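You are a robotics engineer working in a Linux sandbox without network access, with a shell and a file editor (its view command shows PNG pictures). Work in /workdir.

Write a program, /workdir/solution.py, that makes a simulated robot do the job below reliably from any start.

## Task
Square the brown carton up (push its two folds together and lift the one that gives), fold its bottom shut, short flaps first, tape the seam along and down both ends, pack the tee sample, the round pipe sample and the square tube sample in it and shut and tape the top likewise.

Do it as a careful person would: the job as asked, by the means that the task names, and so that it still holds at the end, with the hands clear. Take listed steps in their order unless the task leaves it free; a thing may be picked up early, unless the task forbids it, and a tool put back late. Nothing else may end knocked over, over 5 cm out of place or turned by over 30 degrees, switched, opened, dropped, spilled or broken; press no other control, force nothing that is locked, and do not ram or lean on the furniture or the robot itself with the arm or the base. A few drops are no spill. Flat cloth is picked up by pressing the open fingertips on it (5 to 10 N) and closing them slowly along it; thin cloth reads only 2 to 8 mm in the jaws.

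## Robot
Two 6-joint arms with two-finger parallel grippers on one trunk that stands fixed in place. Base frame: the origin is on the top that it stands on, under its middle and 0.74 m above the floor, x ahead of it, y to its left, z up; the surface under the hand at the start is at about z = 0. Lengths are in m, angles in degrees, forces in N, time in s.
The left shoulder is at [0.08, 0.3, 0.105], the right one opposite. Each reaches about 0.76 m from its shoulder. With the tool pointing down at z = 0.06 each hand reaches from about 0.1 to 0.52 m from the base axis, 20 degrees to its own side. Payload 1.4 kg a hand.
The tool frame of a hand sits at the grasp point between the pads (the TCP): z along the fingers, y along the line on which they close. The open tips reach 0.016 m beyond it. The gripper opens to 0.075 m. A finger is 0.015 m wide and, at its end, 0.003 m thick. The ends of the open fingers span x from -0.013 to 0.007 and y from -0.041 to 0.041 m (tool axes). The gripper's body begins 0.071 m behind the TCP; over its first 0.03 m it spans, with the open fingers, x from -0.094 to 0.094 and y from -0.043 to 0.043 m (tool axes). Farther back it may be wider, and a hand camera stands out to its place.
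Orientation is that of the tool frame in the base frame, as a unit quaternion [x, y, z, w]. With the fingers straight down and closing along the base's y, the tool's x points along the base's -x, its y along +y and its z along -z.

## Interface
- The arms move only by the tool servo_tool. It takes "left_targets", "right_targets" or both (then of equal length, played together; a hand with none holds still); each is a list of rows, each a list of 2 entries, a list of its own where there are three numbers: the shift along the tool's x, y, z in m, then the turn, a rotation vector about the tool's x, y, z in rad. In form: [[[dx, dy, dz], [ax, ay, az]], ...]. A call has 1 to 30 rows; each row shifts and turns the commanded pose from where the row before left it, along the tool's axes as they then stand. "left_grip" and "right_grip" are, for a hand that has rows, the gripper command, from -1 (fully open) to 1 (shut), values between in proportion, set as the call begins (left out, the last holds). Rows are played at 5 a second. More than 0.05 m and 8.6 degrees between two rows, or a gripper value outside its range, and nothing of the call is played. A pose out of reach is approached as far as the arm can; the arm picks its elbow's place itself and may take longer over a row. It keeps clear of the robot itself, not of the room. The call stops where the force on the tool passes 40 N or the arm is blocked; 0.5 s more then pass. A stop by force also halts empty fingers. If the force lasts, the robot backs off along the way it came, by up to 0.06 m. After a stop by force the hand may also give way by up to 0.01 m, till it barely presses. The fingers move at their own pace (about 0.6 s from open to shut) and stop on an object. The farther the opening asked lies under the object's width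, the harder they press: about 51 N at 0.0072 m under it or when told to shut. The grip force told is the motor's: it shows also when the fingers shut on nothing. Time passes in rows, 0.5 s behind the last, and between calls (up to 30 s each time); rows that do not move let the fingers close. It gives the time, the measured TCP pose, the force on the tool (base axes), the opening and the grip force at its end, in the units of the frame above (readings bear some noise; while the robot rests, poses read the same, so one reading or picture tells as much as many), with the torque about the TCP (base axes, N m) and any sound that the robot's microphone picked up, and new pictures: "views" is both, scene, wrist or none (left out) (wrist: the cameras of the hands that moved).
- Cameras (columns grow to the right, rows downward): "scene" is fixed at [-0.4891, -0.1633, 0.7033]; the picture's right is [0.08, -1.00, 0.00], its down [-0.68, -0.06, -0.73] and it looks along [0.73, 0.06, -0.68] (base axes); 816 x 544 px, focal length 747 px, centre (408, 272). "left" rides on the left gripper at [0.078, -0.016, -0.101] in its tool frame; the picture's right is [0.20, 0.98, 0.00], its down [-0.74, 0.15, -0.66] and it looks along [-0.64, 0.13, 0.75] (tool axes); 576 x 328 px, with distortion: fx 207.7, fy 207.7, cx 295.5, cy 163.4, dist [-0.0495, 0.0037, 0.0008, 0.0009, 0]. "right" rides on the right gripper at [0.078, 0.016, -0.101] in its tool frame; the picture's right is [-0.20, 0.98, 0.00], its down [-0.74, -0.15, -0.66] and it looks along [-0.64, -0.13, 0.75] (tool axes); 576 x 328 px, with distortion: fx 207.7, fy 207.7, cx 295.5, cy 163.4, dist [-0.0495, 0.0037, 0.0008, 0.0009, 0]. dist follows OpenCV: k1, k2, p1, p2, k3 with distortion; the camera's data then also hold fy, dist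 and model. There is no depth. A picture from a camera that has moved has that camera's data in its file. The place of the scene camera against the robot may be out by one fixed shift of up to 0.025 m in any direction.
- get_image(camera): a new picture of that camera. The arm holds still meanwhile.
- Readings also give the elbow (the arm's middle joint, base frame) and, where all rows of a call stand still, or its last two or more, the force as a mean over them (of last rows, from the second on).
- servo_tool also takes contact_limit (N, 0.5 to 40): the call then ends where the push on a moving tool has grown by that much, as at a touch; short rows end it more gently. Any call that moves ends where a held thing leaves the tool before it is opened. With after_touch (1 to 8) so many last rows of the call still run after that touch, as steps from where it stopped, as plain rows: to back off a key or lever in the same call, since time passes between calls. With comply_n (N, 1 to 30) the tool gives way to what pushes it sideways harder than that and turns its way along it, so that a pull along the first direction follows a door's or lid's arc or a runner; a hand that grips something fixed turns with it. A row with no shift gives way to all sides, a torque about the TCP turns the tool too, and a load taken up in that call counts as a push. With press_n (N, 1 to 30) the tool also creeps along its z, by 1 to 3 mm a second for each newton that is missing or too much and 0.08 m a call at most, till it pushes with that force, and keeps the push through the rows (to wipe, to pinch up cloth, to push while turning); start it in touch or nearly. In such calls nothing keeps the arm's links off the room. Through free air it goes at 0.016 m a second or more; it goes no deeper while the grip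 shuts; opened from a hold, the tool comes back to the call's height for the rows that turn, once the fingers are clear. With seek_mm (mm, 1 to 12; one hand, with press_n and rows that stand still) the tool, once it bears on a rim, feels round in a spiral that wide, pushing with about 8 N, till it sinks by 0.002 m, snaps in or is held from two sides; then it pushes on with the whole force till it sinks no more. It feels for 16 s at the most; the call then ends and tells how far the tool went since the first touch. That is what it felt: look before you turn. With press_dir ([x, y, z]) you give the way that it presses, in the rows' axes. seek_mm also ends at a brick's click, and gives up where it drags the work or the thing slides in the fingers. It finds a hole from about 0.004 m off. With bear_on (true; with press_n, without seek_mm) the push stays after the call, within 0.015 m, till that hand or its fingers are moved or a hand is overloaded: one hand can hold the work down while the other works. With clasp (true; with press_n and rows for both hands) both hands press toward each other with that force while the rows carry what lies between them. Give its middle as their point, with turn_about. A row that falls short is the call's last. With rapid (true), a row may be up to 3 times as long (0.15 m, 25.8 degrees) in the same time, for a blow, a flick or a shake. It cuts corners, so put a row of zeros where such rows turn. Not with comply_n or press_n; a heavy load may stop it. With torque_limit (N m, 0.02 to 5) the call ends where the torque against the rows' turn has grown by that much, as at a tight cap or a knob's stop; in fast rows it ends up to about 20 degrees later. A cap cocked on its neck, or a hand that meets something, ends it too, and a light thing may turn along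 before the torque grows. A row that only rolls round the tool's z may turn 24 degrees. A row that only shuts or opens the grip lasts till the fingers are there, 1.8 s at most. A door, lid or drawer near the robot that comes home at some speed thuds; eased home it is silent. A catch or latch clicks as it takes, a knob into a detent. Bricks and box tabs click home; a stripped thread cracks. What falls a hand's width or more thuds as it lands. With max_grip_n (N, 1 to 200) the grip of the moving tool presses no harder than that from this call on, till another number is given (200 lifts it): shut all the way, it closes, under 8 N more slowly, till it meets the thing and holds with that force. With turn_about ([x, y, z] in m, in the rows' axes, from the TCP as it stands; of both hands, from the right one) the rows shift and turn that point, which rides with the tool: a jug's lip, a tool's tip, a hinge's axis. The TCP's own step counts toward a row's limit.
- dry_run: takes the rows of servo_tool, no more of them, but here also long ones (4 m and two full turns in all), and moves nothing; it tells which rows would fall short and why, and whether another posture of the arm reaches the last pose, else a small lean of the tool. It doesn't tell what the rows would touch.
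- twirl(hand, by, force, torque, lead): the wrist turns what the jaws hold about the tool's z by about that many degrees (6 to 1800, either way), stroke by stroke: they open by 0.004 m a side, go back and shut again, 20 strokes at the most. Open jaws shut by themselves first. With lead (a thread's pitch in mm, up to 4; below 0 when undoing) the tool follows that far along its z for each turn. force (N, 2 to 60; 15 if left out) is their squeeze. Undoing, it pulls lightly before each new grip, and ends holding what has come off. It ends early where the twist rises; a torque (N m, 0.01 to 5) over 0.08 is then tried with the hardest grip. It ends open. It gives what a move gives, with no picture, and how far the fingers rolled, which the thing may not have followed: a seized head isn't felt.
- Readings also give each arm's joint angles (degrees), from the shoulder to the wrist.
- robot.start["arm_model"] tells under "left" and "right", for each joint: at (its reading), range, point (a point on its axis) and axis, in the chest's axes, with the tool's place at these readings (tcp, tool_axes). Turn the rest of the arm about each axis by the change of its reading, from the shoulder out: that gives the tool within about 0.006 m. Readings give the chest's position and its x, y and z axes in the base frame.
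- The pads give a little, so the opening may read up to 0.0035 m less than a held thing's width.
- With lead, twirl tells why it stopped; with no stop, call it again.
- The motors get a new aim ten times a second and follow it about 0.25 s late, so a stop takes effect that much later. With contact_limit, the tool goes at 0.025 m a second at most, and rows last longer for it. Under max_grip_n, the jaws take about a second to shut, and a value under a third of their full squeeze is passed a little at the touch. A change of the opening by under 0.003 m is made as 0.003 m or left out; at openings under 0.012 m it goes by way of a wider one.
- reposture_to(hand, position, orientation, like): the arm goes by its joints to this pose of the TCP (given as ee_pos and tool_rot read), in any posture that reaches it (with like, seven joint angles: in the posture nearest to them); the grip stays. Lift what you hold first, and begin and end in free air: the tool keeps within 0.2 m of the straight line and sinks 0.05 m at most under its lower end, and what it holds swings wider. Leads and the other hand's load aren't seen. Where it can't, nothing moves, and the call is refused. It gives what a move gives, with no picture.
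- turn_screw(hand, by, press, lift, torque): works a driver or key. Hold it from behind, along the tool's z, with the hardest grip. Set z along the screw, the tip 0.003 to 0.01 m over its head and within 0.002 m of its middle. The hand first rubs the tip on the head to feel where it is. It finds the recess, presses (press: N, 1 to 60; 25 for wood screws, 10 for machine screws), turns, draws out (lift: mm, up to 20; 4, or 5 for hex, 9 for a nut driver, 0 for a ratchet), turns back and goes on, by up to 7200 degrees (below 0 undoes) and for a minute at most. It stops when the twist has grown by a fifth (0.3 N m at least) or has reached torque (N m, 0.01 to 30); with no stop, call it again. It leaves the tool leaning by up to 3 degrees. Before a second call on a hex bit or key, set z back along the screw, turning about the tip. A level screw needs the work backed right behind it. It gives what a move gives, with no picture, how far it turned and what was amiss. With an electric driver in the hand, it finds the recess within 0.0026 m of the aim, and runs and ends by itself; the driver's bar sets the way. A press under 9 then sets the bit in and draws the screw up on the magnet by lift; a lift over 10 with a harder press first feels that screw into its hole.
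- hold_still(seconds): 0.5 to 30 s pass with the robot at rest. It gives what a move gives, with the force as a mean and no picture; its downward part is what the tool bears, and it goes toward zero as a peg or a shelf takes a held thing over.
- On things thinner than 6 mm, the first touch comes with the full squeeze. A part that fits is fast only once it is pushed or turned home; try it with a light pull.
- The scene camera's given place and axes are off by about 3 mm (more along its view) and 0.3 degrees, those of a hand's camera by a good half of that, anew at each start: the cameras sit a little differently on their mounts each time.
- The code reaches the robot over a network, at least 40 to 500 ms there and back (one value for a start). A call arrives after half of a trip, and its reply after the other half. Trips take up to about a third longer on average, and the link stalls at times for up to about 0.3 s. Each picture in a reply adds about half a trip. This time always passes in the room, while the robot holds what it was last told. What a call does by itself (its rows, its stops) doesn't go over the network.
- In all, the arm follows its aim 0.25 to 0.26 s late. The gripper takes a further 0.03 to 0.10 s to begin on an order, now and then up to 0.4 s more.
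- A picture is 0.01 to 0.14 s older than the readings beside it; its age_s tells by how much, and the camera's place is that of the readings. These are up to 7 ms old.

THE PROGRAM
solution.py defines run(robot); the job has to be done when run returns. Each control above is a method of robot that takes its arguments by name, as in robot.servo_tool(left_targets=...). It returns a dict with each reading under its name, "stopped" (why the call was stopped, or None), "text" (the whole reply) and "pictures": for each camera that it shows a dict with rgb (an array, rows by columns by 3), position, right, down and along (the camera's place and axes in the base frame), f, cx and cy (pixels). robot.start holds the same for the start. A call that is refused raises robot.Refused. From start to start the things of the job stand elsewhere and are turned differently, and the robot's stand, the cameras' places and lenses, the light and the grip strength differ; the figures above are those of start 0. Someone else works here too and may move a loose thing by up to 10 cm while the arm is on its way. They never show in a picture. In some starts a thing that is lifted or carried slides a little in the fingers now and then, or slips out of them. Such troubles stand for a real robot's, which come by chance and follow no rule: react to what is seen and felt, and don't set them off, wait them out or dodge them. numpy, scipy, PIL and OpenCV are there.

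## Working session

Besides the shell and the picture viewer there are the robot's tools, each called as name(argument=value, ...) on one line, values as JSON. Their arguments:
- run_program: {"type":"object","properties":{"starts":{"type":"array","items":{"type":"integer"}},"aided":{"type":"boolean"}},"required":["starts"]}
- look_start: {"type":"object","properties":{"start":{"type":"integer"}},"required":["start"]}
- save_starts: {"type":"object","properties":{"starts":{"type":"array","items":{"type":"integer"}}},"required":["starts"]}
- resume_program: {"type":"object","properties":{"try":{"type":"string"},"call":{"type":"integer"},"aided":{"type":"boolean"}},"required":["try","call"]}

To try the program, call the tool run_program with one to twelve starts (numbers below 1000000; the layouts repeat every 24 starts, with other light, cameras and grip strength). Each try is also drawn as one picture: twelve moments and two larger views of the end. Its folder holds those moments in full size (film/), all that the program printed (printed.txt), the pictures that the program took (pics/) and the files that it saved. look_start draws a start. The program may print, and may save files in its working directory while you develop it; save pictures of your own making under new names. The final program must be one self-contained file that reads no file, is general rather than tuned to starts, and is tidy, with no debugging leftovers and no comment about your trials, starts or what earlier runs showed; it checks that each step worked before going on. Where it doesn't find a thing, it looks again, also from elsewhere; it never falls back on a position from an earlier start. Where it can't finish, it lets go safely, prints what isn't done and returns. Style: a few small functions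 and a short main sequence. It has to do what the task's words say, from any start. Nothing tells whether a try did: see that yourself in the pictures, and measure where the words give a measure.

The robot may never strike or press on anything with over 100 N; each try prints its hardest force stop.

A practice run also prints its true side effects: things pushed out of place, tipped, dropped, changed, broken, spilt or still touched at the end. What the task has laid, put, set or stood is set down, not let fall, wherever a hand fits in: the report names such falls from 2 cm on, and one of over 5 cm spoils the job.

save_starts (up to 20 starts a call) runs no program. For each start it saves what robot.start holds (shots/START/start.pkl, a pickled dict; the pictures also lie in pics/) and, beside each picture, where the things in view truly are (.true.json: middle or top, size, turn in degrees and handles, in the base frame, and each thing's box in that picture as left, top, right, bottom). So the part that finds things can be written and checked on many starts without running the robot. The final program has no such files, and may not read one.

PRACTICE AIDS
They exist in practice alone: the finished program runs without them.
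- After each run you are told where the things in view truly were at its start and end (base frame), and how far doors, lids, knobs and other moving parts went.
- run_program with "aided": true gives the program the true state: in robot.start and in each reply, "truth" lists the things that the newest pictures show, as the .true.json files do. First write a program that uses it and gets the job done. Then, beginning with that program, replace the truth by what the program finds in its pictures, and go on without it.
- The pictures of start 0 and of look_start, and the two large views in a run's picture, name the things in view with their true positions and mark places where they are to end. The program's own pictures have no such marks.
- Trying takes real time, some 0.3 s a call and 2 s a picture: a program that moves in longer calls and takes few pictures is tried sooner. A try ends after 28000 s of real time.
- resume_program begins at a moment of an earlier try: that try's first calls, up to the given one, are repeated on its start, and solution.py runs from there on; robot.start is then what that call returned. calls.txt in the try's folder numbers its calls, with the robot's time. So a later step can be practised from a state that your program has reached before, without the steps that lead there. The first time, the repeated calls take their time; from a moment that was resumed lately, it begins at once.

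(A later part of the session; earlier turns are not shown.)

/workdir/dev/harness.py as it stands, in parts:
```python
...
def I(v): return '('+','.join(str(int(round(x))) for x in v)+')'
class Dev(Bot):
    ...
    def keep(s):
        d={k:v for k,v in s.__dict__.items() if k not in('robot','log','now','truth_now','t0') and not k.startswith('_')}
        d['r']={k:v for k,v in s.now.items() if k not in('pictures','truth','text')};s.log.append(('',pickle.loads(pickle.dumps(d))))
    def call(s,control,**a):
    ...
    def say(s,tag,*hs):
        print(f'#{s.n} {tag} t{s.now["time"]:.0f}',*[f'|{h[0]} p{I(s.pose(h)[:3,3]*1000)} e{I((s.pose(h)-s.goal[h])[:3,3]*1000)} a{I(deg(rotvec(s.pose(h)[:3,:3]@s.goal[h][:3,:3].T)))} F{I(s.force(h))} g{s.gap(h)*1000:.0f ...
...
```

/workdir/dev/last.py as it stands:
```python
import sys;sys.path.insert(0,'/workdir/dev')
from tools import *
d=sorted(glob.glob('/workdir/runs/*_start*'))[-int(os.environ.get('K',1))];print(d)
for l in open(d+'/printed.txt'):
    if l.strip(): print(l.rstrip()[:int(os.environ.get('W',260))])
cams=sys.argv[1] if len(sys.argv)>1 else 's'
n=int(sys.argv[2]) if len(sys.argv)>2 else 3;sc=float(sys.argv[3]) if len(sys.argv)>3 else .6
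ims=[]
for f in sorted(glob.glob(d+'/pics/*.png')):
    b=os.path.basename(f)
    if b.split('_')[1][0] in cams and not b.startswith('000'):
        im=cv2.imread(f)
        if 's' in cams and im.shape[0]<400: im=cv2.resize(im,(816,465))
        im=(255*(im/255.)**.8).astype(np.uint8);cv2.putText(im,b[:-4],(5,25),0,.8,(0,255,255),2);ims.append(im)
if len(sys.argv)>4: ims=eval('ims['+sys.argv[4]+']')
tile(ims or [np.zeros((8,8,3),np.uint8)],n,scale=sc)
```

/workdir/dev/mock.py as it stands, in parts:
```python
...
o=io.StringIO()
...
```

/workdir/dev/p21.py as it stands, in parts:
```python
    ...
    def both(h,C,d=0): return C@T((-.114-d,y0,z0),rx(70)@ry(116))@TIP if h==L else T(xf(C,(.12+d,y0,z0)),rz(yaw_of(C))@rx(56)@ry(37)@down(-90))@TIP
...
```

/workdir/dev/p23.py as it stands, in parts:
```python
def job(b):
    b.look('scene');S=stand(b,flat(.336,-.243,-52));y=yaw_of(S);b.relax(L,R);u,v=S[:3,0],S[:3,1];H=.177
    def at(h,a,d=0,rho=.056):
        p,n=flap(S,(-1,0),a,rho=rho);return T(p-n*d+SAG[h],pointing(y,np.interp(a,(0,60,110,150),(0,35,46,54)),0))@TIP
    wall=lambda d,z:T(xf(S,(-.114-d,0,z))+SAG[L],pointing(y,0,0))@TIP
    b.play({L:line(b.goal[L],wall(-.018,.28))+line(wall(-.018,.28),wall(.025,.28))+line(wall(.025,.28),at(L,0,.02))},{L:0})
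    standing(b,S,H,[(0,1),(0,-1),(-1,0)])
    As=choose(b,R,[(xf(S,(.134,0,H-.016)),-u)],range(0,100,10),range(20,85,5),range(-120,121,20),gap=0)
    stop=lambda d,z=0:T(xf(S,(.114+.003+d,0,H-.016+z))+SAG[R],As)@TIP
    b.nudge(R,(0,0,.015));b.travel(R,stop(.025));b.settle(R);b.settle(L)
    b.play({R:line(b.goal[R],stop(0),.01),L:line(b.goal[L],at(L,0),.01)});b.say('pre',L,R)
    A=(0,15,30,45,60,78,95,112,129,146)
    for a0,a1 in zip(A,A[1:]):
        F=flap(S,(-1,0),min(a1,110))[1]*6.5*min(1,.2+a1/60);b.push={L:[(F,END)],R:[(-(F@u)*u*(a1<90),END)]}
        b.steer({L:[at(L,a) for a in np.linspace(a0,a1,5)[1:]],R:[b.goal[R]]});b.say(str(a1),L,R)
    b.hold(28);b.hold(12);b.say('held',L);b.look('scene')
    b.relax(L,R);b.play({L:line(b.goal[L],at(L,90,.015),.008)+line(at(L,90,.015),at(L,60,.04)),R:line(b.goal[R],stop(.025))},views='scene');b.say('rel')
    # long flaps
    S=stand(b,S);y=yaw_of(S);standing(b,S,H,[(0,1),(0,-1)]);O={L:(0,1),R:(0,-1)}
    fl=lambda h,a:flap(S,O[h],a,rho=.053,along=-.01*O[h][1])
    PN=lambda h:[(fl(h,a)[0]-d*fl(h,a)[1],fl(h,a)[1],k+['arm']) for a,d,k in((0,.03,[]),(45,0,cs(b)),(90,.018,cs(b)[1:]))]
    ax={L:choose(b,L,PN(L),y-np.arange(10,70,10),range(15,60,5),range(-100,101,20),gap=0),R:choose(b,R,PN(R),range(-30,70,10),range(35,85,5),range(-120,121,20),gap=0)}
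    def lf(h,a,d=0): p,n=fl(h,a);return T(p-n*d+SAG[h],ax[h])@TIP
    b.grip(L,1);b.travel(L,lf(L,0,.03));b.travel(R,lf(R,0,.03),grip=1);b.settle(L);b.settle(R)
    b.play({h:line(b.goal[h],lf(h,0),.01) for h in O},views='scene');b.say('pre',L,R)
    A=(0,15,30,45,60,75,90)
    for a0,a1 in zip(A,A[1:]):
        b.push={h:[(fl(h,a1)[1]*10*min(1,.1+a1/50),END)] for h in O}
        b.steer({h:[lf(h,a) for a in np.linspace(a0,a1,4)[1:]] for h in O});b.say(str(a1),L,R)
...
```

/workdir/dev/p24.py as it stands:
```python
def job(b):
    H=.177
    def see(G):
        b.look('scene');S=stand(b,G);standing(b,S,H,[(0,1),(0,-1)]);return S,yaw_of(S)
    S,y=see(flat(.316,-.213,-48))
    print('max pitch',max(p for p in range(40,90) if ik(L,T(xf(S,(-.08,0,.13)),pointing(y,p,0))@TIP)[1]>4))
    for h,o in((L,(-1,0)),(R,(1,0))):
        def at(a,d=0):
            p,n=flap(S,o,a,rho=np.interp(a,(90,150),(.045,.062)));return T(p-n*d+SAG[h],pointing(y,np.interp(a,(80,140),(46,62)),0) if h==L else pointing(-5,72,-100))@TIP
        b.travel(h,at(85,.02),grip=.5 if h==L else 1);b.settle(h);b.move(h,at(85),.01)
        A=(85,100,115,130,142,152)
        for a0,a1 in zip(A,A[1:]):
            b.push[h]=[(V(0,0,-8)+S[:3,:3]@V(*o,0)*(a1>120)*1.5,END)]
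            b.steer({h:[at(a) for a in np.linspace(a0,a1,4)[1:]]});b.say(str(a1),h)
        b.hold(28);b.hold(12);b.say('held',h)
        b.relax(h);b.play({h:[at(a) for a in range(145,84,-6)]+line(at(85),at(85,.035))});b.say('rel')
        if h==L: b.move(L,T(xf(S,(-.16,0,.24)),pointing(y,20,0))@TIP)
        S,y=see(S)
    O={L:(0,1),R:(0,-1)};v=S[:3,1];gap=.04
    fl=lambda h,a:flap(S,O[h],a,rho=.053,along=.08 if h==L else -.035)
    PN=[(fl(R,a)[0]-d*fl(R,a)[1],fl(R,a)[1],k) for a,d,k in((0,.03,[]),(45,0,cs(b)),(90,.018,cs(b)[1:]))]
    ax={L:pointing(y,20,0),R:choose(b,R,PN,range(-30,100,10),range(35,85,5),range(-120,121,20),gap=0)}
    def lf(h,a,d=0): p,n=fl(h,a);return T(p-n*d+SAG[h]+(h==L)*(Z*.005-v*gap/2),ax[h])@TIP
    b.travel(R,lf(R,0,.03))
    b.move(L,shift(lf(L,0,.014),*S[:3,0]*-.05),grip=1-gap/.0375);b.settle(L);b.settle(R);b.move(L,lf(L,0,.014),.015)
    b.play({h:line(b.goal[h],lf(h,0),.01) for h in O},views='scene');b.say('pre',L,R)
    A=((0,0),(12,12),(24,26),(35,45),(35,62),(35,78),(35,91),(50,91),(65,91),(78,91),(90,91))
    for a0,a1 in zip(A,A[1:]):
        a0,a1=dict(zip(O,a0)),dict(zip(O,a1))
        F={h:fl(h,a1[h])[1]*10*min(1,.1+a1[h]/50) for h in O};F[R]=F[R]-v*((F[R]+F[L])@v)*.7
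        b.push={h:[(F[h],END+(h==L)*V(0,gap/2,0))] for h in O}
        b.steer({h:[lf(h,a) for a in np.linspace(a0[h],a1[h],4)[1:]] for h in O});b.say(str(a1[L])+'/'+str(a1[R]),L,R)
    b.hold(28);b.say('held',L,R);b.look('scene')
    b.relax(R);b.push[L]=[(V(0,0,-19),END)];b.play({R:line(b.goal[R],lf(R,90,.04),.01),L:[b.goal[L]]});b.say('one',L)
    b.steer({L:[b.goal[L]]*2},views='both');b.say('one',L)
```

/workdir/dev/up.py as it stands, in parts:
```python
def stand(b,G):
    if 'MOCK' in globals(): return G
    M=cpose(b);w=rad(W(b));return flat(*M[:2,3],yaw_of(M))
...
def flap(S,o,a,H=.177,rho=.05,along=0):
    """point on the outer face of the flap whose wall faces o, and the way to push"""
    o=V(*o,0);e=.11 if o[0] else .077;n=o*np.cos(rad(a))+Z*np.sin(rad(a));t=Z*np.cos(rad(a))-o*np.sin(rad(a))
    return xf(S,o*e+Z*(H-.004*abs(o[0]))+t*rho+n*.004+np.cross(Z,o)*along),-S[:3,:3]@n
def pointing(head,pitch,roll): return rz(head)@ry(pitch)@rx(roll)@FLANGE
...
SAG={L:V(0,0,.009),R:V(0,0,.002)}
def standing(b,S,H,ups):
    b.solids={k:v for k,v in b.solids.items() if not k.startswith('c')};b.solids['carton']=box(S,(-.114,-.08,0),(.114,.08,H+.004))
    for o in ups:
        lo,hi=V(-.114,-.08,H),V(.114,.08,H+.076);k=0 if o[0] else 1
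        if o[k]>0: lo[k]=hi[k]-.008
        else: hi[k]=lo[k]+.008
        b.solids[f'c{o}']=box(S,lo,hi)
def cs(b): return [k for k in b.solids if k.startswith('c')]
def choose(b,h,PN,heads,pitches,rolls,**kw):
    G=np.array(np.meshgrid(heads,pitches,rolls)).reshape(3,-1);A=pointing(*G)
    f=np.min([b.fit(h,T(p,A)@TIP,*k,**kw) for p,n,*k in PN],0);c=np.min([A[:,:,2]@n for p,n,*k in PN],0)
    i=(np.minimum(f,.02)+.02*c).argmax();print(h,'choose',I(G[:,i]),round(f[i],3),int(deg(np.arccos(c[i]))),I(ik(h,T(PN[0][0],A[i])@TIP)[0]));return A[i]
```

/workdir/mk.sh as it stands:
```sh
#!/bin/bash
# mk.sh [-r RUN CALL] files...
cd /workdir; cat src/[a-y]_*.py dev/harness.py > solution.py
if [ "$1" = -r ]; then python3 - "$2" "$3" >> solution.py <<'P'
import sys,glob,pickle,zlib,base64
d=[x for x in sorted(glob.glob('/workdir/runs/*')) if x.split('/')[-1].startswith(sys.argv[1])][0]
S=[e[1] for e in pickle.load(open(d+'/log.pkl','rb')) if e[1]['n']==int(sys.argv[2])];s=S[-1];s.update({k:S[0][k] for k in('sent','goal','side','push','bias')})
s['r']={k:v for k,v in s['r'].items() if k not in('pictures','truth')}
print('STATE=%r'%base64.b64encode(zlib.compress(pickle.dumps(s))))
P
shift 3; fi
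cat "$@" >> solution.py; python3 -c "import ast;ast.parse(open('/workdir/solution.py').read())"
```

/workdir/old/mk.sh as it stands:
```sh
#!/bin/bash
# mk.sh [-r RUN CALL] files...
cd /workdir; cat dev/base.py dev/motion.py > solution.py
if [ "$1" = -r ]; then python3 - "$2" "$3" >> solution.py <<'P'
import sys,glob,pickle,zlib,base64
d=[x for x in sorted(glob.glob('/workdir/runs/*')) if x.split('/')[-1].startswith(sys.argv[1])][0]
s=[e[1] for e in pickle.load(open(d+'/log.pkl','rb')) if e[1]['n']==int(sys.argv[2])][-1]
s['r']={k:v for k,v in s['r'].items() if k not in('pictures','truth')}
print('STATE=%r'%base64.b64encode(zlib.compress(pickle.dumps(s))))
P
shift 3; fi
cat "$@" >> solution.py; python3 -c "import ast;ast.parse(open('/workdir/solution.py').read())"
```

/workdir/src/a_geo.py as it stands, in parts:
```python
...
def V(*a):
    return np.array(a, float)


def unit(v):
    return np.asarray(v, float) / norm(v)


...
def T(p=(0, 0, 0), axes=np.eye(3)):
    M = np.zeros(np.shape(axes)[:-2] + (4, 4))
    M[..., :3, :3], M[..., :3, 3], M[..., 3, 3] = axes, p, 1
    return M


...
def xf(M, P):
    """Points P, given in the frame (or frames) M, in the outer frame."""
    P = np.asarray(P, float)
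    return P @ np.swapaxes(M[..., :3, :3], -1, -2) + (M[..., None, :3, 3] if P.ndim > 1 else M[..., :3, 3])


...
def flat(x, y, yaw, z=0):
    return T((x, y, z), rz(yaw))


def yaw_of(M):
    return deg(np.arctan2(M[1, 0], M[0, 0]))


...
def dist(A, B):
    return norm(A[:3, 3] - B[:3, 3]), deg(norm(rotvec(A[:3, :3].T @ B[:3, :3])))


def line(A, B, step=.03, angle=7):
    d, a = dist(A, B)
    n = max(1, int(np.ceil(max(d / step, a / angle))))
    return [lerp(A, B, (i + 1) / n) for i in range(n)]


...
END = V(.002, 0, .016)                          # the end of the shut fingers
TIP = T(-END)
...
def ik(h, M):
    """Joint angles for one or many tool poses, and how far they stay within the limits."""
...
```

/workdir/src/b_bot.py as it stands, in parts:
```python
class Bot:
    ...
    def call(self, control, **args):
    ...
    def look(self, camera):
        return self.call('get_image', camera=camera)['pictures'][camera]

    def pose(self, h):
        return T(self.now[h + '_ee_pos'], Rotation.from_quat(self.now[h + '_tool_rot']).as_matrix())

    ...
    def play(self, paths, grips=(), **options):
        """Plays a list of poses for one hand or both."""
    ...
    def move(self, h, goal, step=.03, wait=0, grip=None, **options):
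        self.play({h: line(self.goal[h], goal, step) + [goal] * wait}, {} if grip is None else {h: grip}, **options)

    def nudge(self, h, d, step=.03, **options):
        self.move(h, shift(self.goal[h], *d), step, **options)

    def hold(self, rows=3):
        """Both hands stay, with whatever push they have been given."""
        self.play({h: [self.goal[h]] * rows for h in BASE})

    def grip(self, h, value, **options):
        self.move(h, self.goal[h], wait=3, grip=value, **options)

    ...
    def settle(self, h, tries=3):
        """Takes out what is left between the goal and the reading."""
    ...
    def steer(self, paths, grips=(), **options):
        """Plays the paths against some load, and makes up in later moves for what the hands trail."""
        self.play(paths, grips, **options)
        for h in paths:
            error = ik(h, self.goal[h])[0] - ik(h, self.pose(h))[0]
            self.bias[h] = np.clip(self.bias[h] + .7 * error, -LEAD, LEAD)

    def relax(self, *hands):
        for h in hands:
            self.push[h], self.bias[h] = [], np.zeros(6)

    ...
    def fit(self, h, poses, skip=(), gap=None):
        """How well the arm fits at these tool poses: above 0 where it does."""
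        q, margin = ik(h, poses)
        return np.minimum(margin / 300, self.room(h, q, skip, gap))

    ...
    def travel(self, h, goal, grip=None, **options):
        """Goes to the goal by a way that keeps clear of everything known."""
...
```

resume_program(try="050_start12", call=174, aided=true)

```text
start 12: the program ran to its end; ended at 376 s after 30 calls; force stops 0; side effects: none; picture: runs/051_start12/film.png
truly, at the start (base frame, m): tee sample middle [0.763, -0.298, 0.018], turned 95.0 degrees; brown carton inside top [0.145, -0.155, 0.079], turned -72.0 degrees; round pipe sample middle [0.749, -0.124, 0.019], turned 77.0 degrees; square tube sample middle [0.68, -0.454, 0.015], turned -110.0 degrees; brown carton back top flap middle [0.318, -0.257, 0.011], turned to 0.0 degrees (shut 90.0, open 0.0); brown carton back wall middle [0.233, -0.284, 0.011], turned to 178.0 degrees (shut 90.0, open 0.0); red tape gun middle [0.471, -0.48, 0.029], turned 50.0 degrees; leaflet middle [0.466, 0.017, 0.133], turned -43.0 degrees; brown carton front top flap middle [0.273, -0.114, 0.002], turned to 0.0 degrees (shut 90.0, open 0.0); brown carton back bottom flap middle [0.149, -0.311, 0.011], turned to 0.0 degrees (shut 90.0, open 0.0); brown carton left top flap middle [0.258, -0.082, 0.008], turned to 0.0 degrees (shut 90.0, open 0.0); brown carton left wall middle [0.177, -0.108, 0.008], turned to 2.0 degrees (shut 90.0, open 0.0); brown carton front bottom flap middle [0.103, -0.168, 0.002], turned to 0.0 degrees (shut 90.0, open 0.0); brown carton left bottom flap middle [0.096, -0.133, 0.008], turned to 0.0 degrees (shut 90.0, open 0.0)
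truly, at the end (base frame, m): brown carton middle [0.214, -0.202, 0.127], turned -43.0 degrees; tee sample middle [0.763, -0.298, 0.018], turned 95.0 degrees; brown carton inside top [0.266, -0.146, 0.171], turned -43.0 degrees; round pipe sample middle [0.749, -0.124, 0.019], turned 77.0 degrees; square tube sample middle [0.68, -0.454, 0.015], turned -110.0 degrees; brown carton left bottom flap middle [0.214, -0.099, 0.176], turned to 85.6 degrees (shut 90.0, open 0.0); brown carton right bottom flap middle [0.323, -0.198, 0.171], turned to 93.4 degrees (shut 90.0, open 0.0); brown carton front bottom flap middle [0.214, -0.202, 0.215], turned to 1.4 degrees (shut 90.0, open 0.0); brown carton back bottom flap middle [0.324, -0.094, 0.215], turned to -0.8 degrees (shut 90.0, open 0.0); brown carton left wall middle [0.187, -0.072, 0.127], turned to 87.5 degrees (shut 90.0, open 0.0); brown carton right wall middle [0.35, -0.225, 0.127], turned to 87.5 degrees (shut 90.0, open 0.0); brown carton back wall middle [0.324, -0.095, 0.127], turned to 92.5 degrees (shut 90.0, open 0.0); brown carton left top flap middle [0.188, -0.072, 0.042], turned to 1.0 degrees (shut 90.0, open 0.0); brown carton right top flap middle [0.35, -0.225, 0.042], turned to 0.0 degrees (shut 90.0, open 0.0); brown carton front top flap middle [0.214, -0.202, 0.038], turned to 0.5 degrees (shut 90.0, open 0.0); brown carton back top flap middle [0.323, -0.095, 0.038], turned to 1.0 degrees (shut 90.0, open 0.0)
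truly, parts that move: brown carton back top flap turns from 90 (shut) to 0 (open) degrees: 0 at the start, 0 to 1.7 on the way, 1 at the end; brown carton back wall turns from 90 (shut) to 0 (open) degrees: 178 at the start, 92.3 to 178 on the way, 92.5 at the end; brown carton front top flap turns from 90 (shut) to 0 (open) degrees: 0 at the start, -0.1 to 1.1 on the way, 0.5 at the end; brown carton back bottom flap turns from 90 (shut) to 0 (open) degrees: 0 at the start, -0.8 to 0 on the way, -0.8 at the end; brown carton left top flap turns from 90 (shut) to 0 (open) degrees: 0 at the start, 0 to 1.2 on the way, 1 at the end; brown carton left wall turns from 90 (shut) to 0 (open) degrees: 2 at the start, 2 to 87.7 on the way, 87.5 at the end; brown carton front bottom flap turns from 90 (shut) to 0 (open) degrees: 0 at the start, 0 to 2.6 on the way, 1.4 at the end; brown carton left bottom flap turns from 90 (shut) to 0 (open) degrees: 0 at the start, 0 to 134.7 on the way, 85.6 at the end
```

```bash
cd /workdir && W=200 python3 dev/last.py slr 2 .7 -4: | sed 's/ T[-0-9?/]* / /'
```

```text
/workdir/runs/051_start12
max pitch 68
#181 100 t329 |l p(260,-145,152) e(-9,16,-39) a(8,4,0) F(-6,12,-5) g19 W87.4 B116/88/0/-1 C(282,-168,126)(-47,0,-90)
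#182 115 t330 |l p(269,-160,166) e(-1,2,-12) a(2,1,0) F(-5,12,-6) g19 W87.4 B92/88/0/-1 C(281,-167,127)(-47,0,-90)
#183 130 t332 |l p(264,-155,160) e(-5,6,-3) a(1,1,0) F(-5,12,-7) g19 W87.4 B93/88/0/-1 C(277,-161,127)(-46,0,-90)
#184 142 t333 |l p(265,-157,154) e(0,0,2) a(0,0,0) F(1,-5,5) g19 W87.4 B93/88/0/-1 C(277,-161,127)(-46,0,-90)
#185 152 t334 |l p(259,-152,124) e(-1,0,-20) a(2,1,0) F(6,-13,5) g19 W87.5 B94/89/0/-1 C(267,-147,127)(-44,0,-90)
#187 held t343 |l p(260,-152,128) e(-1,0,-16) a(2,1,0) F(5,-10,3) g19 W87.5 B92/89/0/-1 C(267,-146,127)(-43,0,-90)
#188 rel t346 W87.5 B81/89/0/-1 C(267,-146,126)(-43,0,-90)
#196 100 t359 |r p(289,-181,176) e(-9,-1,-10) a(0,3,0) F(6,0,5) g0 W87.7 B80/109/0/-1 C(256,-139,127)(-44,0,-90)
#197 115 t360 |r p(291,-181,165) e(-7,-2,-7) a(-1,2,0) F(4,3,6) g0 W87.7 B80/123/0/-1 C(256,-139,127)(-44,0,-90)
#198 130 t361 |r p(299,-181,156) e(0,0,-1) a(0,0,0) F(2,6,7) g0 W87.4 B80/133/0/-1 C(259,-139,127)(-44,0,-90)
#199 142 t362 |r p(304,-186,149) e(0,-1,4) a(0,0,1) F(0,6,8) g0 W87.4 B80/143/0/-1 C(261,-140,128)(-43,1,-90)
#200 152 t364 |r p(311,-193,144) e(2,-3,6) a(-1,-2,0) F(0,5,10) g0 W87.6 B87/153/3/-1 C(264,-143,131)(-44,3,-90)
#202 held t373 |r p(312,-194,143) e(3,-4,6) a(-1,-2,0) F(-2,3,11) g0 W87.4 B88/154/3/-1 C(264,-144,131)(-44,3,-90)
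#203 rel t376 W87.5 B86/93/1/-1 C(269,-148,127)(-43,0,-90)
right choose (50,45,0) 0.017 45 (25,-50,111,77,-18,-18)
TROUBLE no free way for the right hand ['job:523', 'travel:396']
END call 204
```

```bash
cd /workdir && cat > dev/hist.py <<'E'
# carton state and hands after each call of a run: hist.py RUN FROM TO
import sys;sys.path.insert(0,'/workdir/dev')
from lib import *
exec(open('/workdir/dev/harness.py').read())
d=sorted(glob.glob(f'/workdir/runs/{sys.argv[1]}*'))[0];seen=set()
for _,s in pickle.load(open(d+'/log.pkl','rb')):
    if s['n'] in seen or not int(sys.argv[2])<=s['n']<=int(sys.argv[3]): continue
    seen.add(s['n']);b=Dev.__new__(Dev);b.__dict__.update(s);b.now=s['r'];b.truth_now=s.get('seen',s['truth']);b.say('',*[{'l':L,'r':R}[c] for c in (sys.argv[4] if len(sys.argv)>4 else '')])
E
sed -i "s/d\['r'\]={k:v for k,v in s.now.items()/d['seen']=s.truth_now;d['r']={k:v for k,v in s.now.items()/" dev/harness.py
python3 dev/hist.py 051 175 182 l| sed 's/ T[-0-9?/]* / /'
```

```text
#175  t323 |l p(277,-169,258) e(0,-1,-1) a(1,0,0) F(4,-8,7) g38 W87.4 B83/89/0/-1 C(316,-213,127)(-48,0,-90)
#176  t325 |l p(266,-158,228) e(2,-2,5) a(-1,0,0) F(-4,11,-8) g19 W87.4 B83/89/0/-1 C(316,-213,127)(-48,0,-90)
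#177  t325 |l p(264,-153,226) e(-1,3,3) a(0,0,0) F(2,2,2) g19 W87.4 B83/89/0/-1 C(316,-213,127)(-48,0,-90)
#178  t326 |l p(264,-154,223) e(-1,2,0) a(1,0,0) F(0,4,0) g19 W87.4 B83/89/0/-1 C(316,-213,127)(-48,0,-90)
#179  t327 |l p(264,-157,221) e(-1,-1,-2) a(0,0,0) F(0,3,1) g19 W87.4 B83/89/0/-1 C(316,-213,127)(-48,0,-90)
#180  t328 |l p(267,-164,194) e(1,-6,-9) a(1,0,0) F(3,-10,6) g19 W87.5 B103/88/0/-1 C(316,-214,127)(-48,0,-90)
#181  t329 |l p(260,-145,152) e(-9,16,-39) a(8,4,0) F(-6,12,-5) g19 W87.4 B116/88/0/-1 C(282,-168,126)(-47,0,-90)
#182  t330 |l p(269,-160,166) e(-1,2,-12) a(2,1,0) F(-5,12,-6) g19 W87.4 B92/88/0/-1 C(281,-167,127)(-47,0,-90)
```

```bash
cd /workdir
python3 - <<'E'
s=open('dev/p24.py').read()
i=s.index("    print('max pitch'");j=s.index("    O={L:(0,1)")
s=s[:i]+"""    wall=lambda d,z:T(xf(S,(-.114-d,0,z))+SAG[L],pointing(y,0,0))@TIP
    b.travel(L,wall(.025,.15),grip=-1);b.settle(L);b.move(L,wall(0,.15),.01)
    for o in((-1,0),(1,0)):
        h=R;pn=lambda a:flap(S,o,a,rho=np.interp(a,(90,150),(.045,.058)))
        n=unit(V(0,0,-1)+S[:3,:3]@V(*o,0)*.2)
        A=choose(b,R,[(pn(80)[0]+Z*.02,n),(pn(150)[0],n,['carton']+[k for k in cs(b) if 0])],range(-40,91,10),range(60,89,4),range(-170,180,10),gap=0)
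        at=lambda a,d=0:T(pn(a)[0]-pn(a)[1]*d+SAG[h],A)@TIP
        b.travel(h,at(80,.02));b.settle(h);b.move(h,at(85),.01)
        Q=(85,105,122,138,150)
        for a0,a1 in zip(Q,Q[1:]):
            F=pn(min(a1,125))[1]*np.interp(a1,(85,135),(1,7));b.push={R:[(F,END)],L:[(-(F@S[:3,0])*S[:3,0]*(o[0]<0),END)]}
            b.steer({h:[at(a) for a in np.linspace(a0,a1,4)[1:]],L:[b.goal[L]]});b.say(str(a1),h)
        b.hold(30);b.hold(30);b.say('held',h)
        b.relax(L,R);b.play({h:[at(a) for a in range(148,84,-3)]+line(at(85),at(85,.03)),L:[b.goal[L]]});b.say('rel')
    b.move(L,wall(.04,.15));b.move(L,T(xf(S,(-.16,0,.24)),pointing(y,20,0))@TIP)
    S,y=see(S)
"""+s[j:]
s=s.replace("A=((0,0),(12,12),(24,26),(35,45),(35,62),(35,78),(35,91),","A=((0,0),(12,12),(26,26),(40,40),(40,60),(40,78),(40,91),")
open('dev/p24.py','w').write(s)
E
./mk.sh -r 050 174 dev/up.py dev/p24.py && python3 dev/mock.py 12
```

```text
right choose (60,76,90) 0.007 14 (18,-6,90,86,-9,49)
right choose (-10,72,20) 0.013 11 (5,2,81,80,5,34)
right choose (30,45,0) 0.017 46 (-8,-46,110,78,-26,-29)
END call 231
```

resume_program(try="050_start12", call=174, aided=true)

```text
start 12: the program ran to its end; ended at 430 s after 54 calls; force stops 0; side effects: lab carton left bottom is still touched; picture: runs/052_start12/film.png
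truly, at the start (base frame, m): tee sample middle [0.763, -0.298, 0.018], turned 95.0 degrees; brown carton inside top [0.145, -0.155, 0.079], turned -72.0 degrees; round pipe sample middle [0.749, -0.124, 0.019], turned 77.0 degrees; square tube sample middle [0.68, -0.454, 0.015], turned -110.0 degrees; brown carton back top flap middle [0.318, -0.257, 0.011], turned to 0.0 degrees (shut 90.0, open 0.0); brown carton back wall middle [0.233, -0.284, 0.011], turned to 178.0 degrees (shut 90.0, open 0.0); red tape gun middle [0.471, -0.48, 0.029], turned 50.0 degrees; leaflet middle [0.466, 0.017, 0.133], turned -43.0 degrees; brown carton front top flap middle [0.273, -0.114, 0.002], turned to 0.0 degrees (shut 90.0, open 0.0); brown carton back bottom flap middle [0.149, -0.311, 0.011], turned to 0.0 degrees (shut 90.0, open 0.0); brown carton left top flap middle [0.258, -0.082, 0.008], turned to 0.0 degrees (shut 90.0, open 0.0); brown carton left wall middle [0.177, -0.108, 0.008], turned to 2.0 degrees (shut 90.0, open 0.0); brown carton front bottom flap middle [0.103, -0.168, 0.002], turned to 0.0 degrees (shut 90.0, open 0.0); brown carton left bottom flap middle [0.096, -0.133, 0.008], turned to 0.0 degrees (shut 90.0, open 0.0)
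truly, at the end (base frame, m): brown carton middle [0.342, -0.233, 0.127], turned -31.0 degrees; tee sample middle [0.763, -0.298, 0.018], turned 95.0 degrees; brown carton inside top [0.382, -0.167, 0.171], turned -31.0 degrees; round pipe sample middle [0.749, -0.124, 0.019], turned 77.0 degrees; square tube sample middle [0.68, -0.454, 0.015], turned -110.0 degrees; brown carton left bottom flap middle [0.317, -0.128, 0.159], turned to 112.6 degrees (shut 90.0, open 0.0); brown carton left wall middle [0.288, -0.109, 0.126], turned to 89.3 degrees (shut 90.0, open 0.0); brown carton front bottom flap middle [0.343, -0.232, 0.215], turned to 1.5 degrees (shut 90.0, open 0.0); brown carton back bottom flap middle [0.413, -0.12, 0.21], turned to 32.1 degrees (shut 90.0, open 0.0); brown carton left top flap middle [0.288, -0.11, 0.042], turned to 1.1 degrees (shut 90.0, open 0.0); brown carton back wall middle [0.424, -0.102, 0.127], turned to 90.7 degrees (shut 90.0, open 0.0); brown carton right bottom flap middle [0.446, -0.205, 0.173], turned to 90.1 degrees (shut 90.0, open 0.0); brown carton front top flap middle [0.342, -0.233, 0.038], turned to -0.7 degrees (shut 90.0, open 0.0); brown carton back top flap middle [0.423, -0.103, 0.038], turned to 1.1 degrees (shut 90.0, open 0.0); brown carton right top flap middle [0.479, -0.226, 0.042], turned to 0.1 degrees (shut 90.0, open 0.0); leaflet middle [0.475, 0.018, 0.133], turned -45.0 degrees
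truly, parts that move: brown carton back top flap turns from 90 (shut) to 0 (open) degrees: 0 at the start, 0 to 8.3 on the way, 1.1 at the end; brown carton back wall turns from 90 (shut) to 0 (open) degrees: 178 at the start, 90.6 to 178 on the way, 90.7 at the end; brown carton front top flap turns from 90 (shut) to 0 (open) degrees: 0 at the start, -1.3 to 0.6 on the way, -0.7 at the end; brown carton back bottom flap turns from 90 (shut) to 0 (open) degrees: 0 at the start, -0.8 to 53.1 on the way, 32.1 at the end; brown carton left top flap turns from 90 (shut) to 0 (open) degrees: 0 at the start, 0 to 1.2 on the way, 1.1 at the end; brown carton left wall turns from 90 (shut) to 0 (open) degrees: 2 at the start, 2 to 89.4 on the way, 89.3 at the end; brown carton front bottom flap turns from 90 (shut) to 0 (open) degrees: 0 at the start, 0 to 11.9 on the way, 1.5 at the end; brown carton left bottom flap turns from 90 (shut) to 0 (open) degrees: 0 at the start, 0 to 148 on the way, 112.6 at the end
```

```bash
cd /workdir && W=200 python3 dev/last.py slr 2 .7 -4: | sed 's/ T[-0-9?/]* / /'
```

```text
/workdir/runs/052_start12
right choose (60,76,90) 0.007 14 (18,-6,90,86,-9,49)
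#185 105 t343 |r p(269,-168,182) e(-5,3,0) a(1,1,1) F(4,3,6) g0 W87.4 B110/88/0/-1 C(318,-216,126)(-47,0,-90)
#186 122 t344 |r p(265,-166,166) e(-8,4,0) a(1,2,1) F(6,2,6) g0 W87.4 B129/88/0/-1 C(318,-216,126)(-47,0,-90)
#187 138 t345 |r p(265,-169,147) e(-4,-3,-5) a(-1,2,0) F(6,-3,5) g0 W87.4 B141/88/0/-1 C(318,-217,127)(-47,0,-90)
#188 150 t347 |r p(265,-164,138) e(1,-3,-4) a(-1,0,-1) F(7,-2,3) g0 W87.5 B148/88/0/-1 C(318,-217,127)(-47,0,-90)
#190 held t360 |r p(265,-162,140) e(1,-2,-2) a(-1,-1,0) F(6,-1,4) g0 W87.8 B148/88/0/-1 C(318,-217,127)(-47,0,-90)
#191 rel t365 W87.8 B90/88/0/-1 C(319,-217,127)(-47,0,-90)
right choose (-10,72,20) 0.013 11 (5,2,80,80,5,34)
#195 105 t372 |r p(359,-264,177) e(5,-5,-5) a(-1,1,-1) F(7,-2,6) g0 W87.8 B90/113/0/-1 C(319,-218,127)(-47,0,-90)
#196 122 t373 |r p(362,-268,165) e(6,-7,-2) a(-2,-1,-1) F(5,1,7) g0 W87.8 B90/129/0/-1 C(319,-218,126)(-47,0,-90)
#197 138 t374 |r p(362,-268,151) e(2,-3,-2) a(-1,0,0) F(1,3,5) g0 W87.8 B90/141/0/-1 C(319,-218,126)(-47,0,-90)
#198 150 t375 |r p(364,-271,145) e(-1,0,2) a(0,0,0) F(-1,3,6) g0 W87.8 B90/146/0/-1 C(319,-218,126)(-47,0,-90)
#200 held t388 |r p(366,-271,141) e(1,0,-2) a(0,-1,0) F(-1,2,5) g0 W87.7 B90/143/0/-1 C(325,-224,126)(-47,0,-90)
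#201 rel t394 W87.7 B90/90/0/-1 C(328,-229,127)(-47,0,-90)
right choose (30,45,0) 0.017 46 (-19,-42,109,80,-32,-39)
#214 pre t409 |l p(307,-119,251) e(-2,-1,-1) a(0,0,0) F(-3,8,-4) g40 |r p(236,-263,244) e(-1,0,-1) a(0,0,1) F(0,-4,3) g0 W87.7 B90/90/0/-1 C(328,-229,126)(-47,0,-90)
#215 12/12 t410 |l p(295,-129,250) e(-6,-3,-2) a(0,1,-1) F(-1,10,-4) g40 |r p(247,-256,243) e(2,0,-1) a(0,0,0) F(-2,-5,3) g0 W87.4 B90/90/5/4 C(351,-226,126)(-35,0,-90)
#216 26/26 t411 |l p(291,-134,248) e(-1,0,1) a(0,0,0) F(1,13,-2) g40 |r p(250,-251,237) e(-4,-4,-4) a(-1,1,0) F(-3,-7,6) g0 W87.4 B90/90/10/10 C(352,-226,126)(-35,0,-90)
#217 40/40 t412 |l p(285,-142,243) e(1,0,2) a(0,0,0) F(6,6,10) g40 |r p(253,-250,224) e(-9,-10,-11) a(-2,4,-2) F(-4,-11,6) g0 W87.4 B90/90/12/25 C(354,-224,127)(-34,0,-90)
#218 40/60 t414 |l p(282,-141,230) e(-1,1,-12) a(1,1,0) F(5,4,7) g40 |r p(269,-239,212) e(-3,-8,-10) a(-2,2,-2) F(-3,-12,8) g0 W87.4 B90/90/10/53 C(373,-200,126)(-25,0,-90)
#219 40/78 t415 |l p(256,-156,225) e(-27,-14,-16) a(0,4,-5) F(0,1,4) g40 |r p(277,-219,204) e(0,7,-2) a(1,1,1) F(0,-2,4) g0 W89.4 B90/90/1/37 C(384,-170,127)(-31,0,-90)
#220 40/91 t416 |l p(256,-154,210) e(-27,-11,-32) a(2,5,-5) F(-1,0,2) g40 |r p(274,-214,191) e(-5,11,-4) a(3,2,2) F(2,-2,5) g0 W89.1 B90/90/2/32 C(383,-167,127)(-31,0,-90)
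#221 50/91 t417 |l p(272,-143,210) e(-6,4,-26) a(4,3,-1) F(1,-4,3) g40 |r p(277,-220,190) e(-2,5,-5) a(1,1,1) F(2,-2,3) g0 W89.3 B90/90/2/32 C(383,-167,127)(-31,0,-90)
#222 65/91 t418 |l p(281,-134,205) e(9,18,-20) a(5,1,3) F(2,0,4) g40 |r p(277,-225,190) e(-2,0,-4) a(0,1,0) F(2,1,2) g0 W89.3 B90/90/2/32 C(383,-167,127)(-31,0,-90)
#223 78/91 t420 |l p(283,-141,202) e(14,15,-11) a(3,-1,4) F(0,0,4) g40 |r p(272,-228,186) e(-7,-3,-8) a(-1,2,0) F(2,2,1) g0 W89.3 B90/90/2/32 C(383,-168,127)(-31,0,-90)
#224 90/91 t421 |l p(282,-144,202) e(15,13,0) a(2,-1,4) F(2,0,5) g40 |r p(270,-229,185) e(-8,-4,-9) a(-1,3,0) F(1,3,1) g0 W89.3 B90/90/2/32 C(383,-168,127)(-31,0,-90)
#225 held t427 |l p(274,-151,202) e(7,6,-1) a(1,-1,2) F(0,1,4) g40 |r p(270,-229,186) e(-8,-4,-9) a(-1,2,0) F(0,2,0) g0 W89.3 B90/90/2/32 C(383,-168,127)(-31,0,-90)
#227 one t429 |l p(270,-150,190) e(3,7,-12) a(2,0,2) F(0,0,12) g39 W89.3 B113/90/2/32 C(383,-167,127)(-31,0,-90)
#228 one t430 |l p(270,-150,190) e(3,7,-13) a(2,0,2) F(0,0,11) g39 W89.3 B113/90/2/32 C(383,-168,127)(-31,0,-90)
END call 228
```

```bash
cd /workdir
cat > dev/p25.py <<'E'
def job(b):
    H=.177
    def see(G):
        b.look('scene');S=stand(b,G);standing(b,S,H,[(0,1),(0,-1)]);return S,yaw_of(S)
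    S,y=see(flat(.328,-.229,-47));u,v=S[:3,0],S[:3,1];b.relax(L,R)
    AL=pointing(y,20,0);lt=lambda x,yy,z:T(xf(S,(x,yy,H+z))+SAG[L]+Z*.005,AL)@TIP
    AR=pointing(y+90,42,0)
    def rf(a,d=0): p,n=flap(S,(0,-1),a,rho=.056,along=-.005);return T(p-n*d+SAG[R],AR)@TIP
    rw=lambda d:T(xf(S,(-.005,-.083-d,H-.02))+SAG[R],AR)@TIP
    print([I(ik(R,M)[0]) for M in(rf(0,.025),rw(.02))],b.fit(R,[rf(0,.025),rw(.02)],gap=.075))
    b.nudge(L,-u*.03);b.move(L,lt(-.14,.077,.022),grip=-.2);b.settle(L);b.move(L,lt(-.055,.077,.022),.015);b.settle(L);b.grip(L,1);b.say('pinch',L)
    b.travel(R,rf(0,.025));b.grip(R,-.6);b.settle(R);b.move(R,rf(0),.01);b.say('pre',R)
    A=(0,12,26,40,56,74,91)
    for a0,a1 in zip(A,A[1:]):
        F=flap(S,(0,-1),a1)[1]*9*min(1,.3+a1/35);b.push={R:[(F,END)],L:[(-(F@v)*v*.8,END)]}
        b.steer({R:[rf(a) for a in np.linspace(a0,a1,4)[1:]],L:[b.goal[L]]});b.say(str(a1),L,R)
    b.hold(25);b.say('held',R);b.relax(L,R)
    b.play({R:[rf(a) for a in range(86,24,-5)]+line(rf(25),rf(0,.025))+line(rf(0,.025),rw(.02)),L:[b.goal[L]]},views='scene');b.say('rel')
    S=stand(b,S);b.settle(R);b.move(R,rw(0),.01);gap=.04
    def lf(a,d=0): p,n=flap(S,(0,1),a,rho=.055,along=.03);return T(p-n*d+SAG[L]+Z*.005-v*gap/2,AL)@TIP
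    b.grip(L,1-gap/.0375);b.move(L,lf(0,.01),.015);b.settle(L);b.say('pre',L,R)
    A=(0,12,26,40,56,74,90)
    for a0,a1 in zip(A,A[1:]):
        F=flap(S,(0,1),a1)[1]*9*min(1,.3+a1/35);b.push={L:[(F,END+V(0,gap/2,0))],R:[(-(F@v)*v*.8,END)]}
        b.steer({L:[lf(a) for a in np.linspace(a0,a1,4)[1:]],R:[b.goal[R]]});b.say(str(a1),L,R)
    b.hold(25);b.say('held',L);b.look('scene');b.relax(L,R)
    b.play({L:[lf(a) for a in range(86,24,-5)]+line(lf(25),lt(-.085,.03,.1))+line(lt(-.085,.03,.1),lt(-.085,0,.08)),R:line(b.goal[R],rw(.02))},views='both');b.say('rel')
E
./mk.sh -r 052 201 dev/up.py dev/p25.py && python3 dev/mock.py 12
```

```text
['(-32,-29,103,90,-46,-68)', '(-31,-36,124,74,-46,-66)'] [-0.0077  0.0134]
TROUBLE the right hand cannot reach there ['job:511']
END call 212
```

```bash
cd /workdir && sed -i 's/pointing(y+90,42,0)/pointing(y+90,35,0)/' dev/p25.py && ./mk.sh -r 052 201 dev/up.py dev/p25.py && python3 dev/mock.py 12
```

```text
['(-40,-30,106,94,-54,-78)', '(-39,-36,127,77,-54,-76)'] [-0.0186  0.0207]
TROUBLE the right hand cannot reach there ['job:511']
END call 212
```

```bash
cd /workdir && python3 - <<'E'
s=open('dev/p25.py').read()
s=s.replace("pointing(y+90,35,0)","pointing(y+90,42,0);AF=pointing(y+70,42,0)").replace("rho=.056,along=-.005);return T(p-n*d+SAG[R],AR)","rho=.058,along=-.04);return T(p-n*d+SAG[R],AF)")
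s=s.replace("b.grip(R,-.6);","").replace("line(rf(0,.025),rw(.02)),L:[b.goal[L]]},","line(rf(0,.025),rw(.02)),L:[b.goal[L]]},").replace("S=stand(b,S);b.settle(R)","S=stand(b,S);b.grip(R,-1);b.settle(R)")
open('dev/p25.py','w').write(s)
E
./mk.sh -r 052 201 dev/up.py dev/p25.py && python3 dev/mock.py 12
```

```text
['(-11,-47,111,74,-25,-24)', '(-31,-36,124,74,-46,-66)'] [0.0093 0.0134]
END call 244
```

resume_program(try="052_start12", call=201, aided=true)

```text
start 12: the program ran to its end; ended at 456 s after 40 calls; force stops 0; side effects: none; picture: runs/053_start12/film.png
truly, at the start (base frame, m): tee sample middle [0.763, -0.298, 0.018], turned 95.0 degrees; brown carton inside top [0.145, -0.155, 0.079], turned -72.0 degrees; round pipe sample middle [0.749, -0.124, 0.019], turned 77.0 degrees; square tube sample middle [0.68, -0.454, 0.015], turned -110.0 degrees; brown carton back top flap middle [0.318, -0.257, 0.011], turned to 0.0 degrees (shut 90.0, open 0.0); brown carton back wall middle [0.233, -0.284, 0.011], turned to 178.0 degrees (shut 90.0, open 0.0); red tape gun middle [0.471, -0.48, 0.029], turned 50.0 degrees; leaflet middle [0.466, 0.017, 0.133], turned -43.0 degrees; brown carton front top flap middle [0.273, -0.114, 0.002], turned to 0.0 degrees (shut 90.0, open 0.0); brown carton back bottom flap middle [0.149, -0.311, 0.011], turned to 0.0 degrees (shut 90.0, open 0.0); brown carton left top flap middle [0.258, -0.082, 0.008], turned to 0.0 degrees (shut 90.0, open 0.0); brown carton left wall middle [0.177, -0.108, 0.008], turned to 2.0 degrees (shut 90.0, open 0.0); brown carton front bottom flap middle [0.103, -0.168, 0.002], turned to 0.0 degrees (shut 90.0, open 0.0); brown carton left bottom flap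 middle [0.096, -0.133, 0.008], turned to 0.0 degrees (shut 90.0, open 0.0)
truly, at the end (base frame, m): brown carton middle [0.296, -0.266, 0.127], turned -46.0 degrees; tee sample middle [0.763, -0.298, 0.018], turned 95.0 degrees; brown carton inside top [0.352, -0.213, 0.171], turned -46.0 degrees; round pipe sample middle [0.749, -0.124, 0.019], turned 77.0 degrees; square tube sample middle [0.68, -0.454, 0.015], turned -110.0 degrees; brown carton front bottom flap middle [0.297, -0.265, 0.215], turned to 1.4 degrees (shut 90.0, open 0.0); brown carton left bottom flap middle [0.302, -0.163, 0.173], turned to 89.7 degrees (shut 90.0, open 0.0); brown carton front top flap middle [0.296, -0.266, 0.038], turned to -0.4 degrees (shut 90.0, open 0.0); brown carton back bottom flap middle [0.39, -0.185, 0.201], turned to 50.6 degrees (shut 90.0, open 0.0); brown carton left wall middle [0.277, -0.134, 0.127], turned to 87.5 degrees (shut 90.0, open 0.0); brown carton right bottom flap middle [0.406, -0.268, 0.173], turned to 90.1 degrees (shut 90.0, open 0.0); brown carton right wall middle [0.431, -0.296, 0.127], turned to 87.5 degrees (shut 90.0, open 0.0); brown carton back wall middle [0.412, -0.165, 0.127], turned to 92.5 degrees (shut 90.0, open 0.0); brown carton left top flap middle [0.277, -0.135, 0.042], turned to 1.0 degrees (shut 90.0, open 0.0); brown carton right top flap middle [0.431, -0.296, 0.042], turned to 0.0 degrees (shut 90.0, open 0.0); brown carton back top flap middle [0.412, -0.165, 0.038], turned to 0.6 degrees (shut 90.0, open 0.0)
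truly, parts that move: brown carton back top flap turns from 90 (shut) to 0 (open) degrees: 0 at the start, -0.1 to 1.7 on the way, 0.6 at the end; brown carton back wall turns from 90 (shut) to 0 (open) degrees: 178 at the start, 91.6 to 178 on the way, 92.5 at the end; brown carton front top flap turns from 90 (shut) to 0 (open) degrees: 0 at the start, -4.2 to 0.6 on the way, -0.4 at the end; brown carton back bottom flap turns from 90 (shut) to 0 (open) degrees: 0 at the start, -0.9 to 90.3 on the way, 50.6 at the end; brown carton left top flap turns from 90 (shut) to 0 (open) degrees: 0 at the start, 0 to 1.2 on the way, 1 at the end; brown carton left wall turns from 90 (shut) to 0 (open) degrees: 2 at the start, 2 to 88.4 on the way, 87.5 at the end; brown carton front bottom flap turns from 90 (shut) to 0 (open) degrees: 0 at the start, 0 to 9.6 on the way, 1.4 at the end; brown carton left bottom flap turns from 90 (shut) to 0 (open) degrees: 0 at the start, 0 to 148 on the way, 89.7 at the end
```

```bash
cd /workdir && W=200 python3 dev/last.py slr 2 .7 -4: | sed 's/ T[-0-9?/]* / /'
```

```text
/workdir/runs/053_start12
['(-11,-47,111,74,-24,-24)', '(-31,-36,124,74,-45,-66)'] [0.0093 0.0134]
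#210 pinch t403 |l p(338,-126,220) e(0,0,0) a(0,0,0) F(-5,7,-1) g3 W87.4 B90/90/0/-1 C(331,-226,127)(-48,0,-90)
#215 pre t411 |r p(233,-259,248) e(1,0,-1) a(0,1,0) F(1,-4,4) g0 W87.4 B90/90/0/-1 C(331,-226,127)(-48,0,-90)
#216 12 t412 |l p(335,-130,221) e(-3,-4,0) a(0,1,-1) F(-1,8,1) g3 |r p(244,-247,248) e(2,3,-1) a(1,1,0) F(-3,-7,4) g0 W87.4 B90/90/7/-0 C(332,-227,128)(-47,0,-91)
#217 26 t414 |l p(336,-129,221) e(-2,-3,1) a(0,0,-1) F(0,8,-1) g3 |r p(245,-243,236) e(-6,-2,-9) a(0,3,0) F(-5,-9,4) g0 W87.4 B90/90/10/1 C(334,-226,130)(-47,1,-92)
#218 40 t415 |l p(340,-125,220) e(3,1,0) a(0,0,1) F(2,7,0) g3 |r p(247,-240,222) e(-13,-7,-16) a(-2,5,-1) F(-5,-8,5) g0 W87.4 B90/90/8/1 C(341,-222,129)(-45,0,-92)
#219 56 t416 |l p(348,-119,221) e(10,7,0) a(1,-1,2) F(3,6,0) g3 |r p(254,-234,211) e(-15,-9,-16) a(-2,5,-1) F(-5,-8,6) g0 W87.4 B90/90/8/1 C(353,-215,127)(-44,0,-90)
#220 74 t417 |l p(354,-113,220) e(16,12,0) a(1,-1,4) F(2,7,-1) g3 |r p(262,-231,200) e(-13,-12,-11) a(-3,4,-2) F(-4,-9,8) g0 W87.4 B90/90/10/1 C(362,-209,126)(-43,0,-90)
#221 91 t418 |l p(358,-110,220) e(20,16,0) a(2,-2,5) F(5,6,-1) g3 |r p(267,-228,192) e(-10,-12,-2) a(-2,1,-2) F(-5,-11,11) g0 W87.4 B90/90/9/2 C(368,-204,126)(-42,0,-90)
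#222 held t424 |r p(269,-228,192) e(-8,-11,-2) a(-2,1,-2) F(-9,-12,11) g0 W87.4 B90/90/9/2 C(369,-203,126)(-42,0,-90)
#223 rel t428 W87.4 B90/90/2/-0 C(349,-216,127)(-45,0,-90)
#232 pre t438 |l p(367,-133,251) e(0,1,-2) a(0,1,0) F(-2,2,2) g40 |r p(278,-278,172) e(-1,1,1) a(0,0,0) F(-2,-4,2) g75 W88.4 B90/90/1/-0 C(355,-213,127)(-46,0,-90)
#233 12 t440 |l p(348,-152,250) e(-4,-3,-3) a(0,1,-1) F(0,11,-3) g40 |r p(282,-278,173) e(3,1,2) a(0,-1,0) F(-4,-5,3) g75 W87.6 B90/90/5/8 C(354,-216,127)(-46,0,-90)
#234 26 t441 |l p(343,-157,248) e(0,1,-2) a(1,1,0) F(3,13,1) g40 |r p(282,-278,173) e(3,1,2) a(0,-1,0) F(-6,-3,1) g75 W87.6 B90/90/5/15 C(354,-216,127)(-46,0,-90)
#235 40 t442 |l p(337,-163,244) e(3,4,1) a(1,0,1) F(6,6,10) g40 |r p(282,-278,173) e(3,1,2) a(0,-1,0) F(-3,-3,2) g75 W87.4 B90/90/5/24 C(354,-216,126)(-46,0,-90)
#236 56 t443 |l p(321,-178,222) e(-6,-3,-10) a(1,1,0) F(3,2,9) g40 |r p(282,-280,173) e(3,0,2) a(0,-1,0) F(-3,1,0) g75 W87.4 B90/90/5/65 C(354,-216,126)(-46,0,-90)
#237 74 t444 |l p(313,-182,203) e(-8,-1,-14) a(1,1,-1) F(0,0,9) g40 |r p(281,-279,172) e(2,0,0) a(0,-1,0) F(0,1,-1) g75 W87.4 B90/90/5/90 C(354,-216,126)(-46,0,-90)
#238 90 t446 |l p(320,-181,202) e(2,2,0) a(0,0,1) F(-1,0,10) g40 |r p(275,-279,168) e(-4,0,-3) a(0,1,0) F(-1,3,0) g75 W87.4 B90/90/3/90 C(354,-216,126)(-46,0,-90)
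#239 held t451 |l p(321,-181,202) e(2,2,0) a(0,0,1) F(-1,0,10) g40 W87.4 B90/90/3/90 C(355,-216,126)(-46,0,-90)
#241 rel t456 W87.5 B90/90/1/51 C(354,-215,127)(-46,0,-90)
END call 241
```

```bash
cd /workdir
python3 - <<'E'
s=open('src/b_bot.py').read()
s=s.replace('''    def relax(self''','''    def follow(self, paths, within=.005, tries=4):
        """Steers along the paths and keeps pushing till the hands have got to their ends."""
        for _ in range(tries):
            self.steer(paths)
            if all(dist(self.pose(h), self.goal[h])[0] < within for h in paths):
                return True
            paths = {h: [self.goal[h]] for h in paths}
        return False

    def relax(self''')
open('src/b_bot.py','w').write(s)
s=open('dev/p25.py').read()
s=s.replace("A=(0,12,26,40,56,74,91)","A=(0,12,24,36,50,68,88)").replace("A=(0,12,26,40,56,74,90)","A=(0,12,24,36,50,68,88)")
s=s.replace("F=flap(S,(0,-1),a1)[1]*9*min(1,.3+a1/35)","F=flap(S,(0,-1),a1*.85)[1]*min(11,5+a1/4)").replace("F=flap(S,(0,1),a1)[1]*9*min(1,.3+a1/35)","F=flap(S,(0,1),a1*.85)[1]*min(11,5+a1/4)")
s=s.replace("b.steer({R:[rf(a)","b.follow({R:[rf(a)").replace("b.steer({L:[lf(a)","b.follow({L:[lf(a)")
s+="""    S=stand(b,S);b.grip(L,-.9);b.settle(L);b.move(L,lt(-.085,0,.042),.01)
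    for z,F,g in((.03,5,-.6),(.018,11,-.2),(.008,16,.1),(.003,21,.2)):
        b.push[L]=[(V(0,0,-F),END)];b.steer({L:line(b.goal[L],lt(-.085,0,z),.004)},{L:g});b.say(str(F),L)
    b.look('scene');b.say('hold',L)
"""
open('dev/p25.py','w').write(s)
E
./mk.sh -r 052 201 dev/up.py dev/p25.py && python3 dev/mock.py 12
```

```text
['(-11,-47,111,74,-25,-24)', '(-31,-36,124,74,-46,-66)'] [0.0093 0.0134]
END call 283
```

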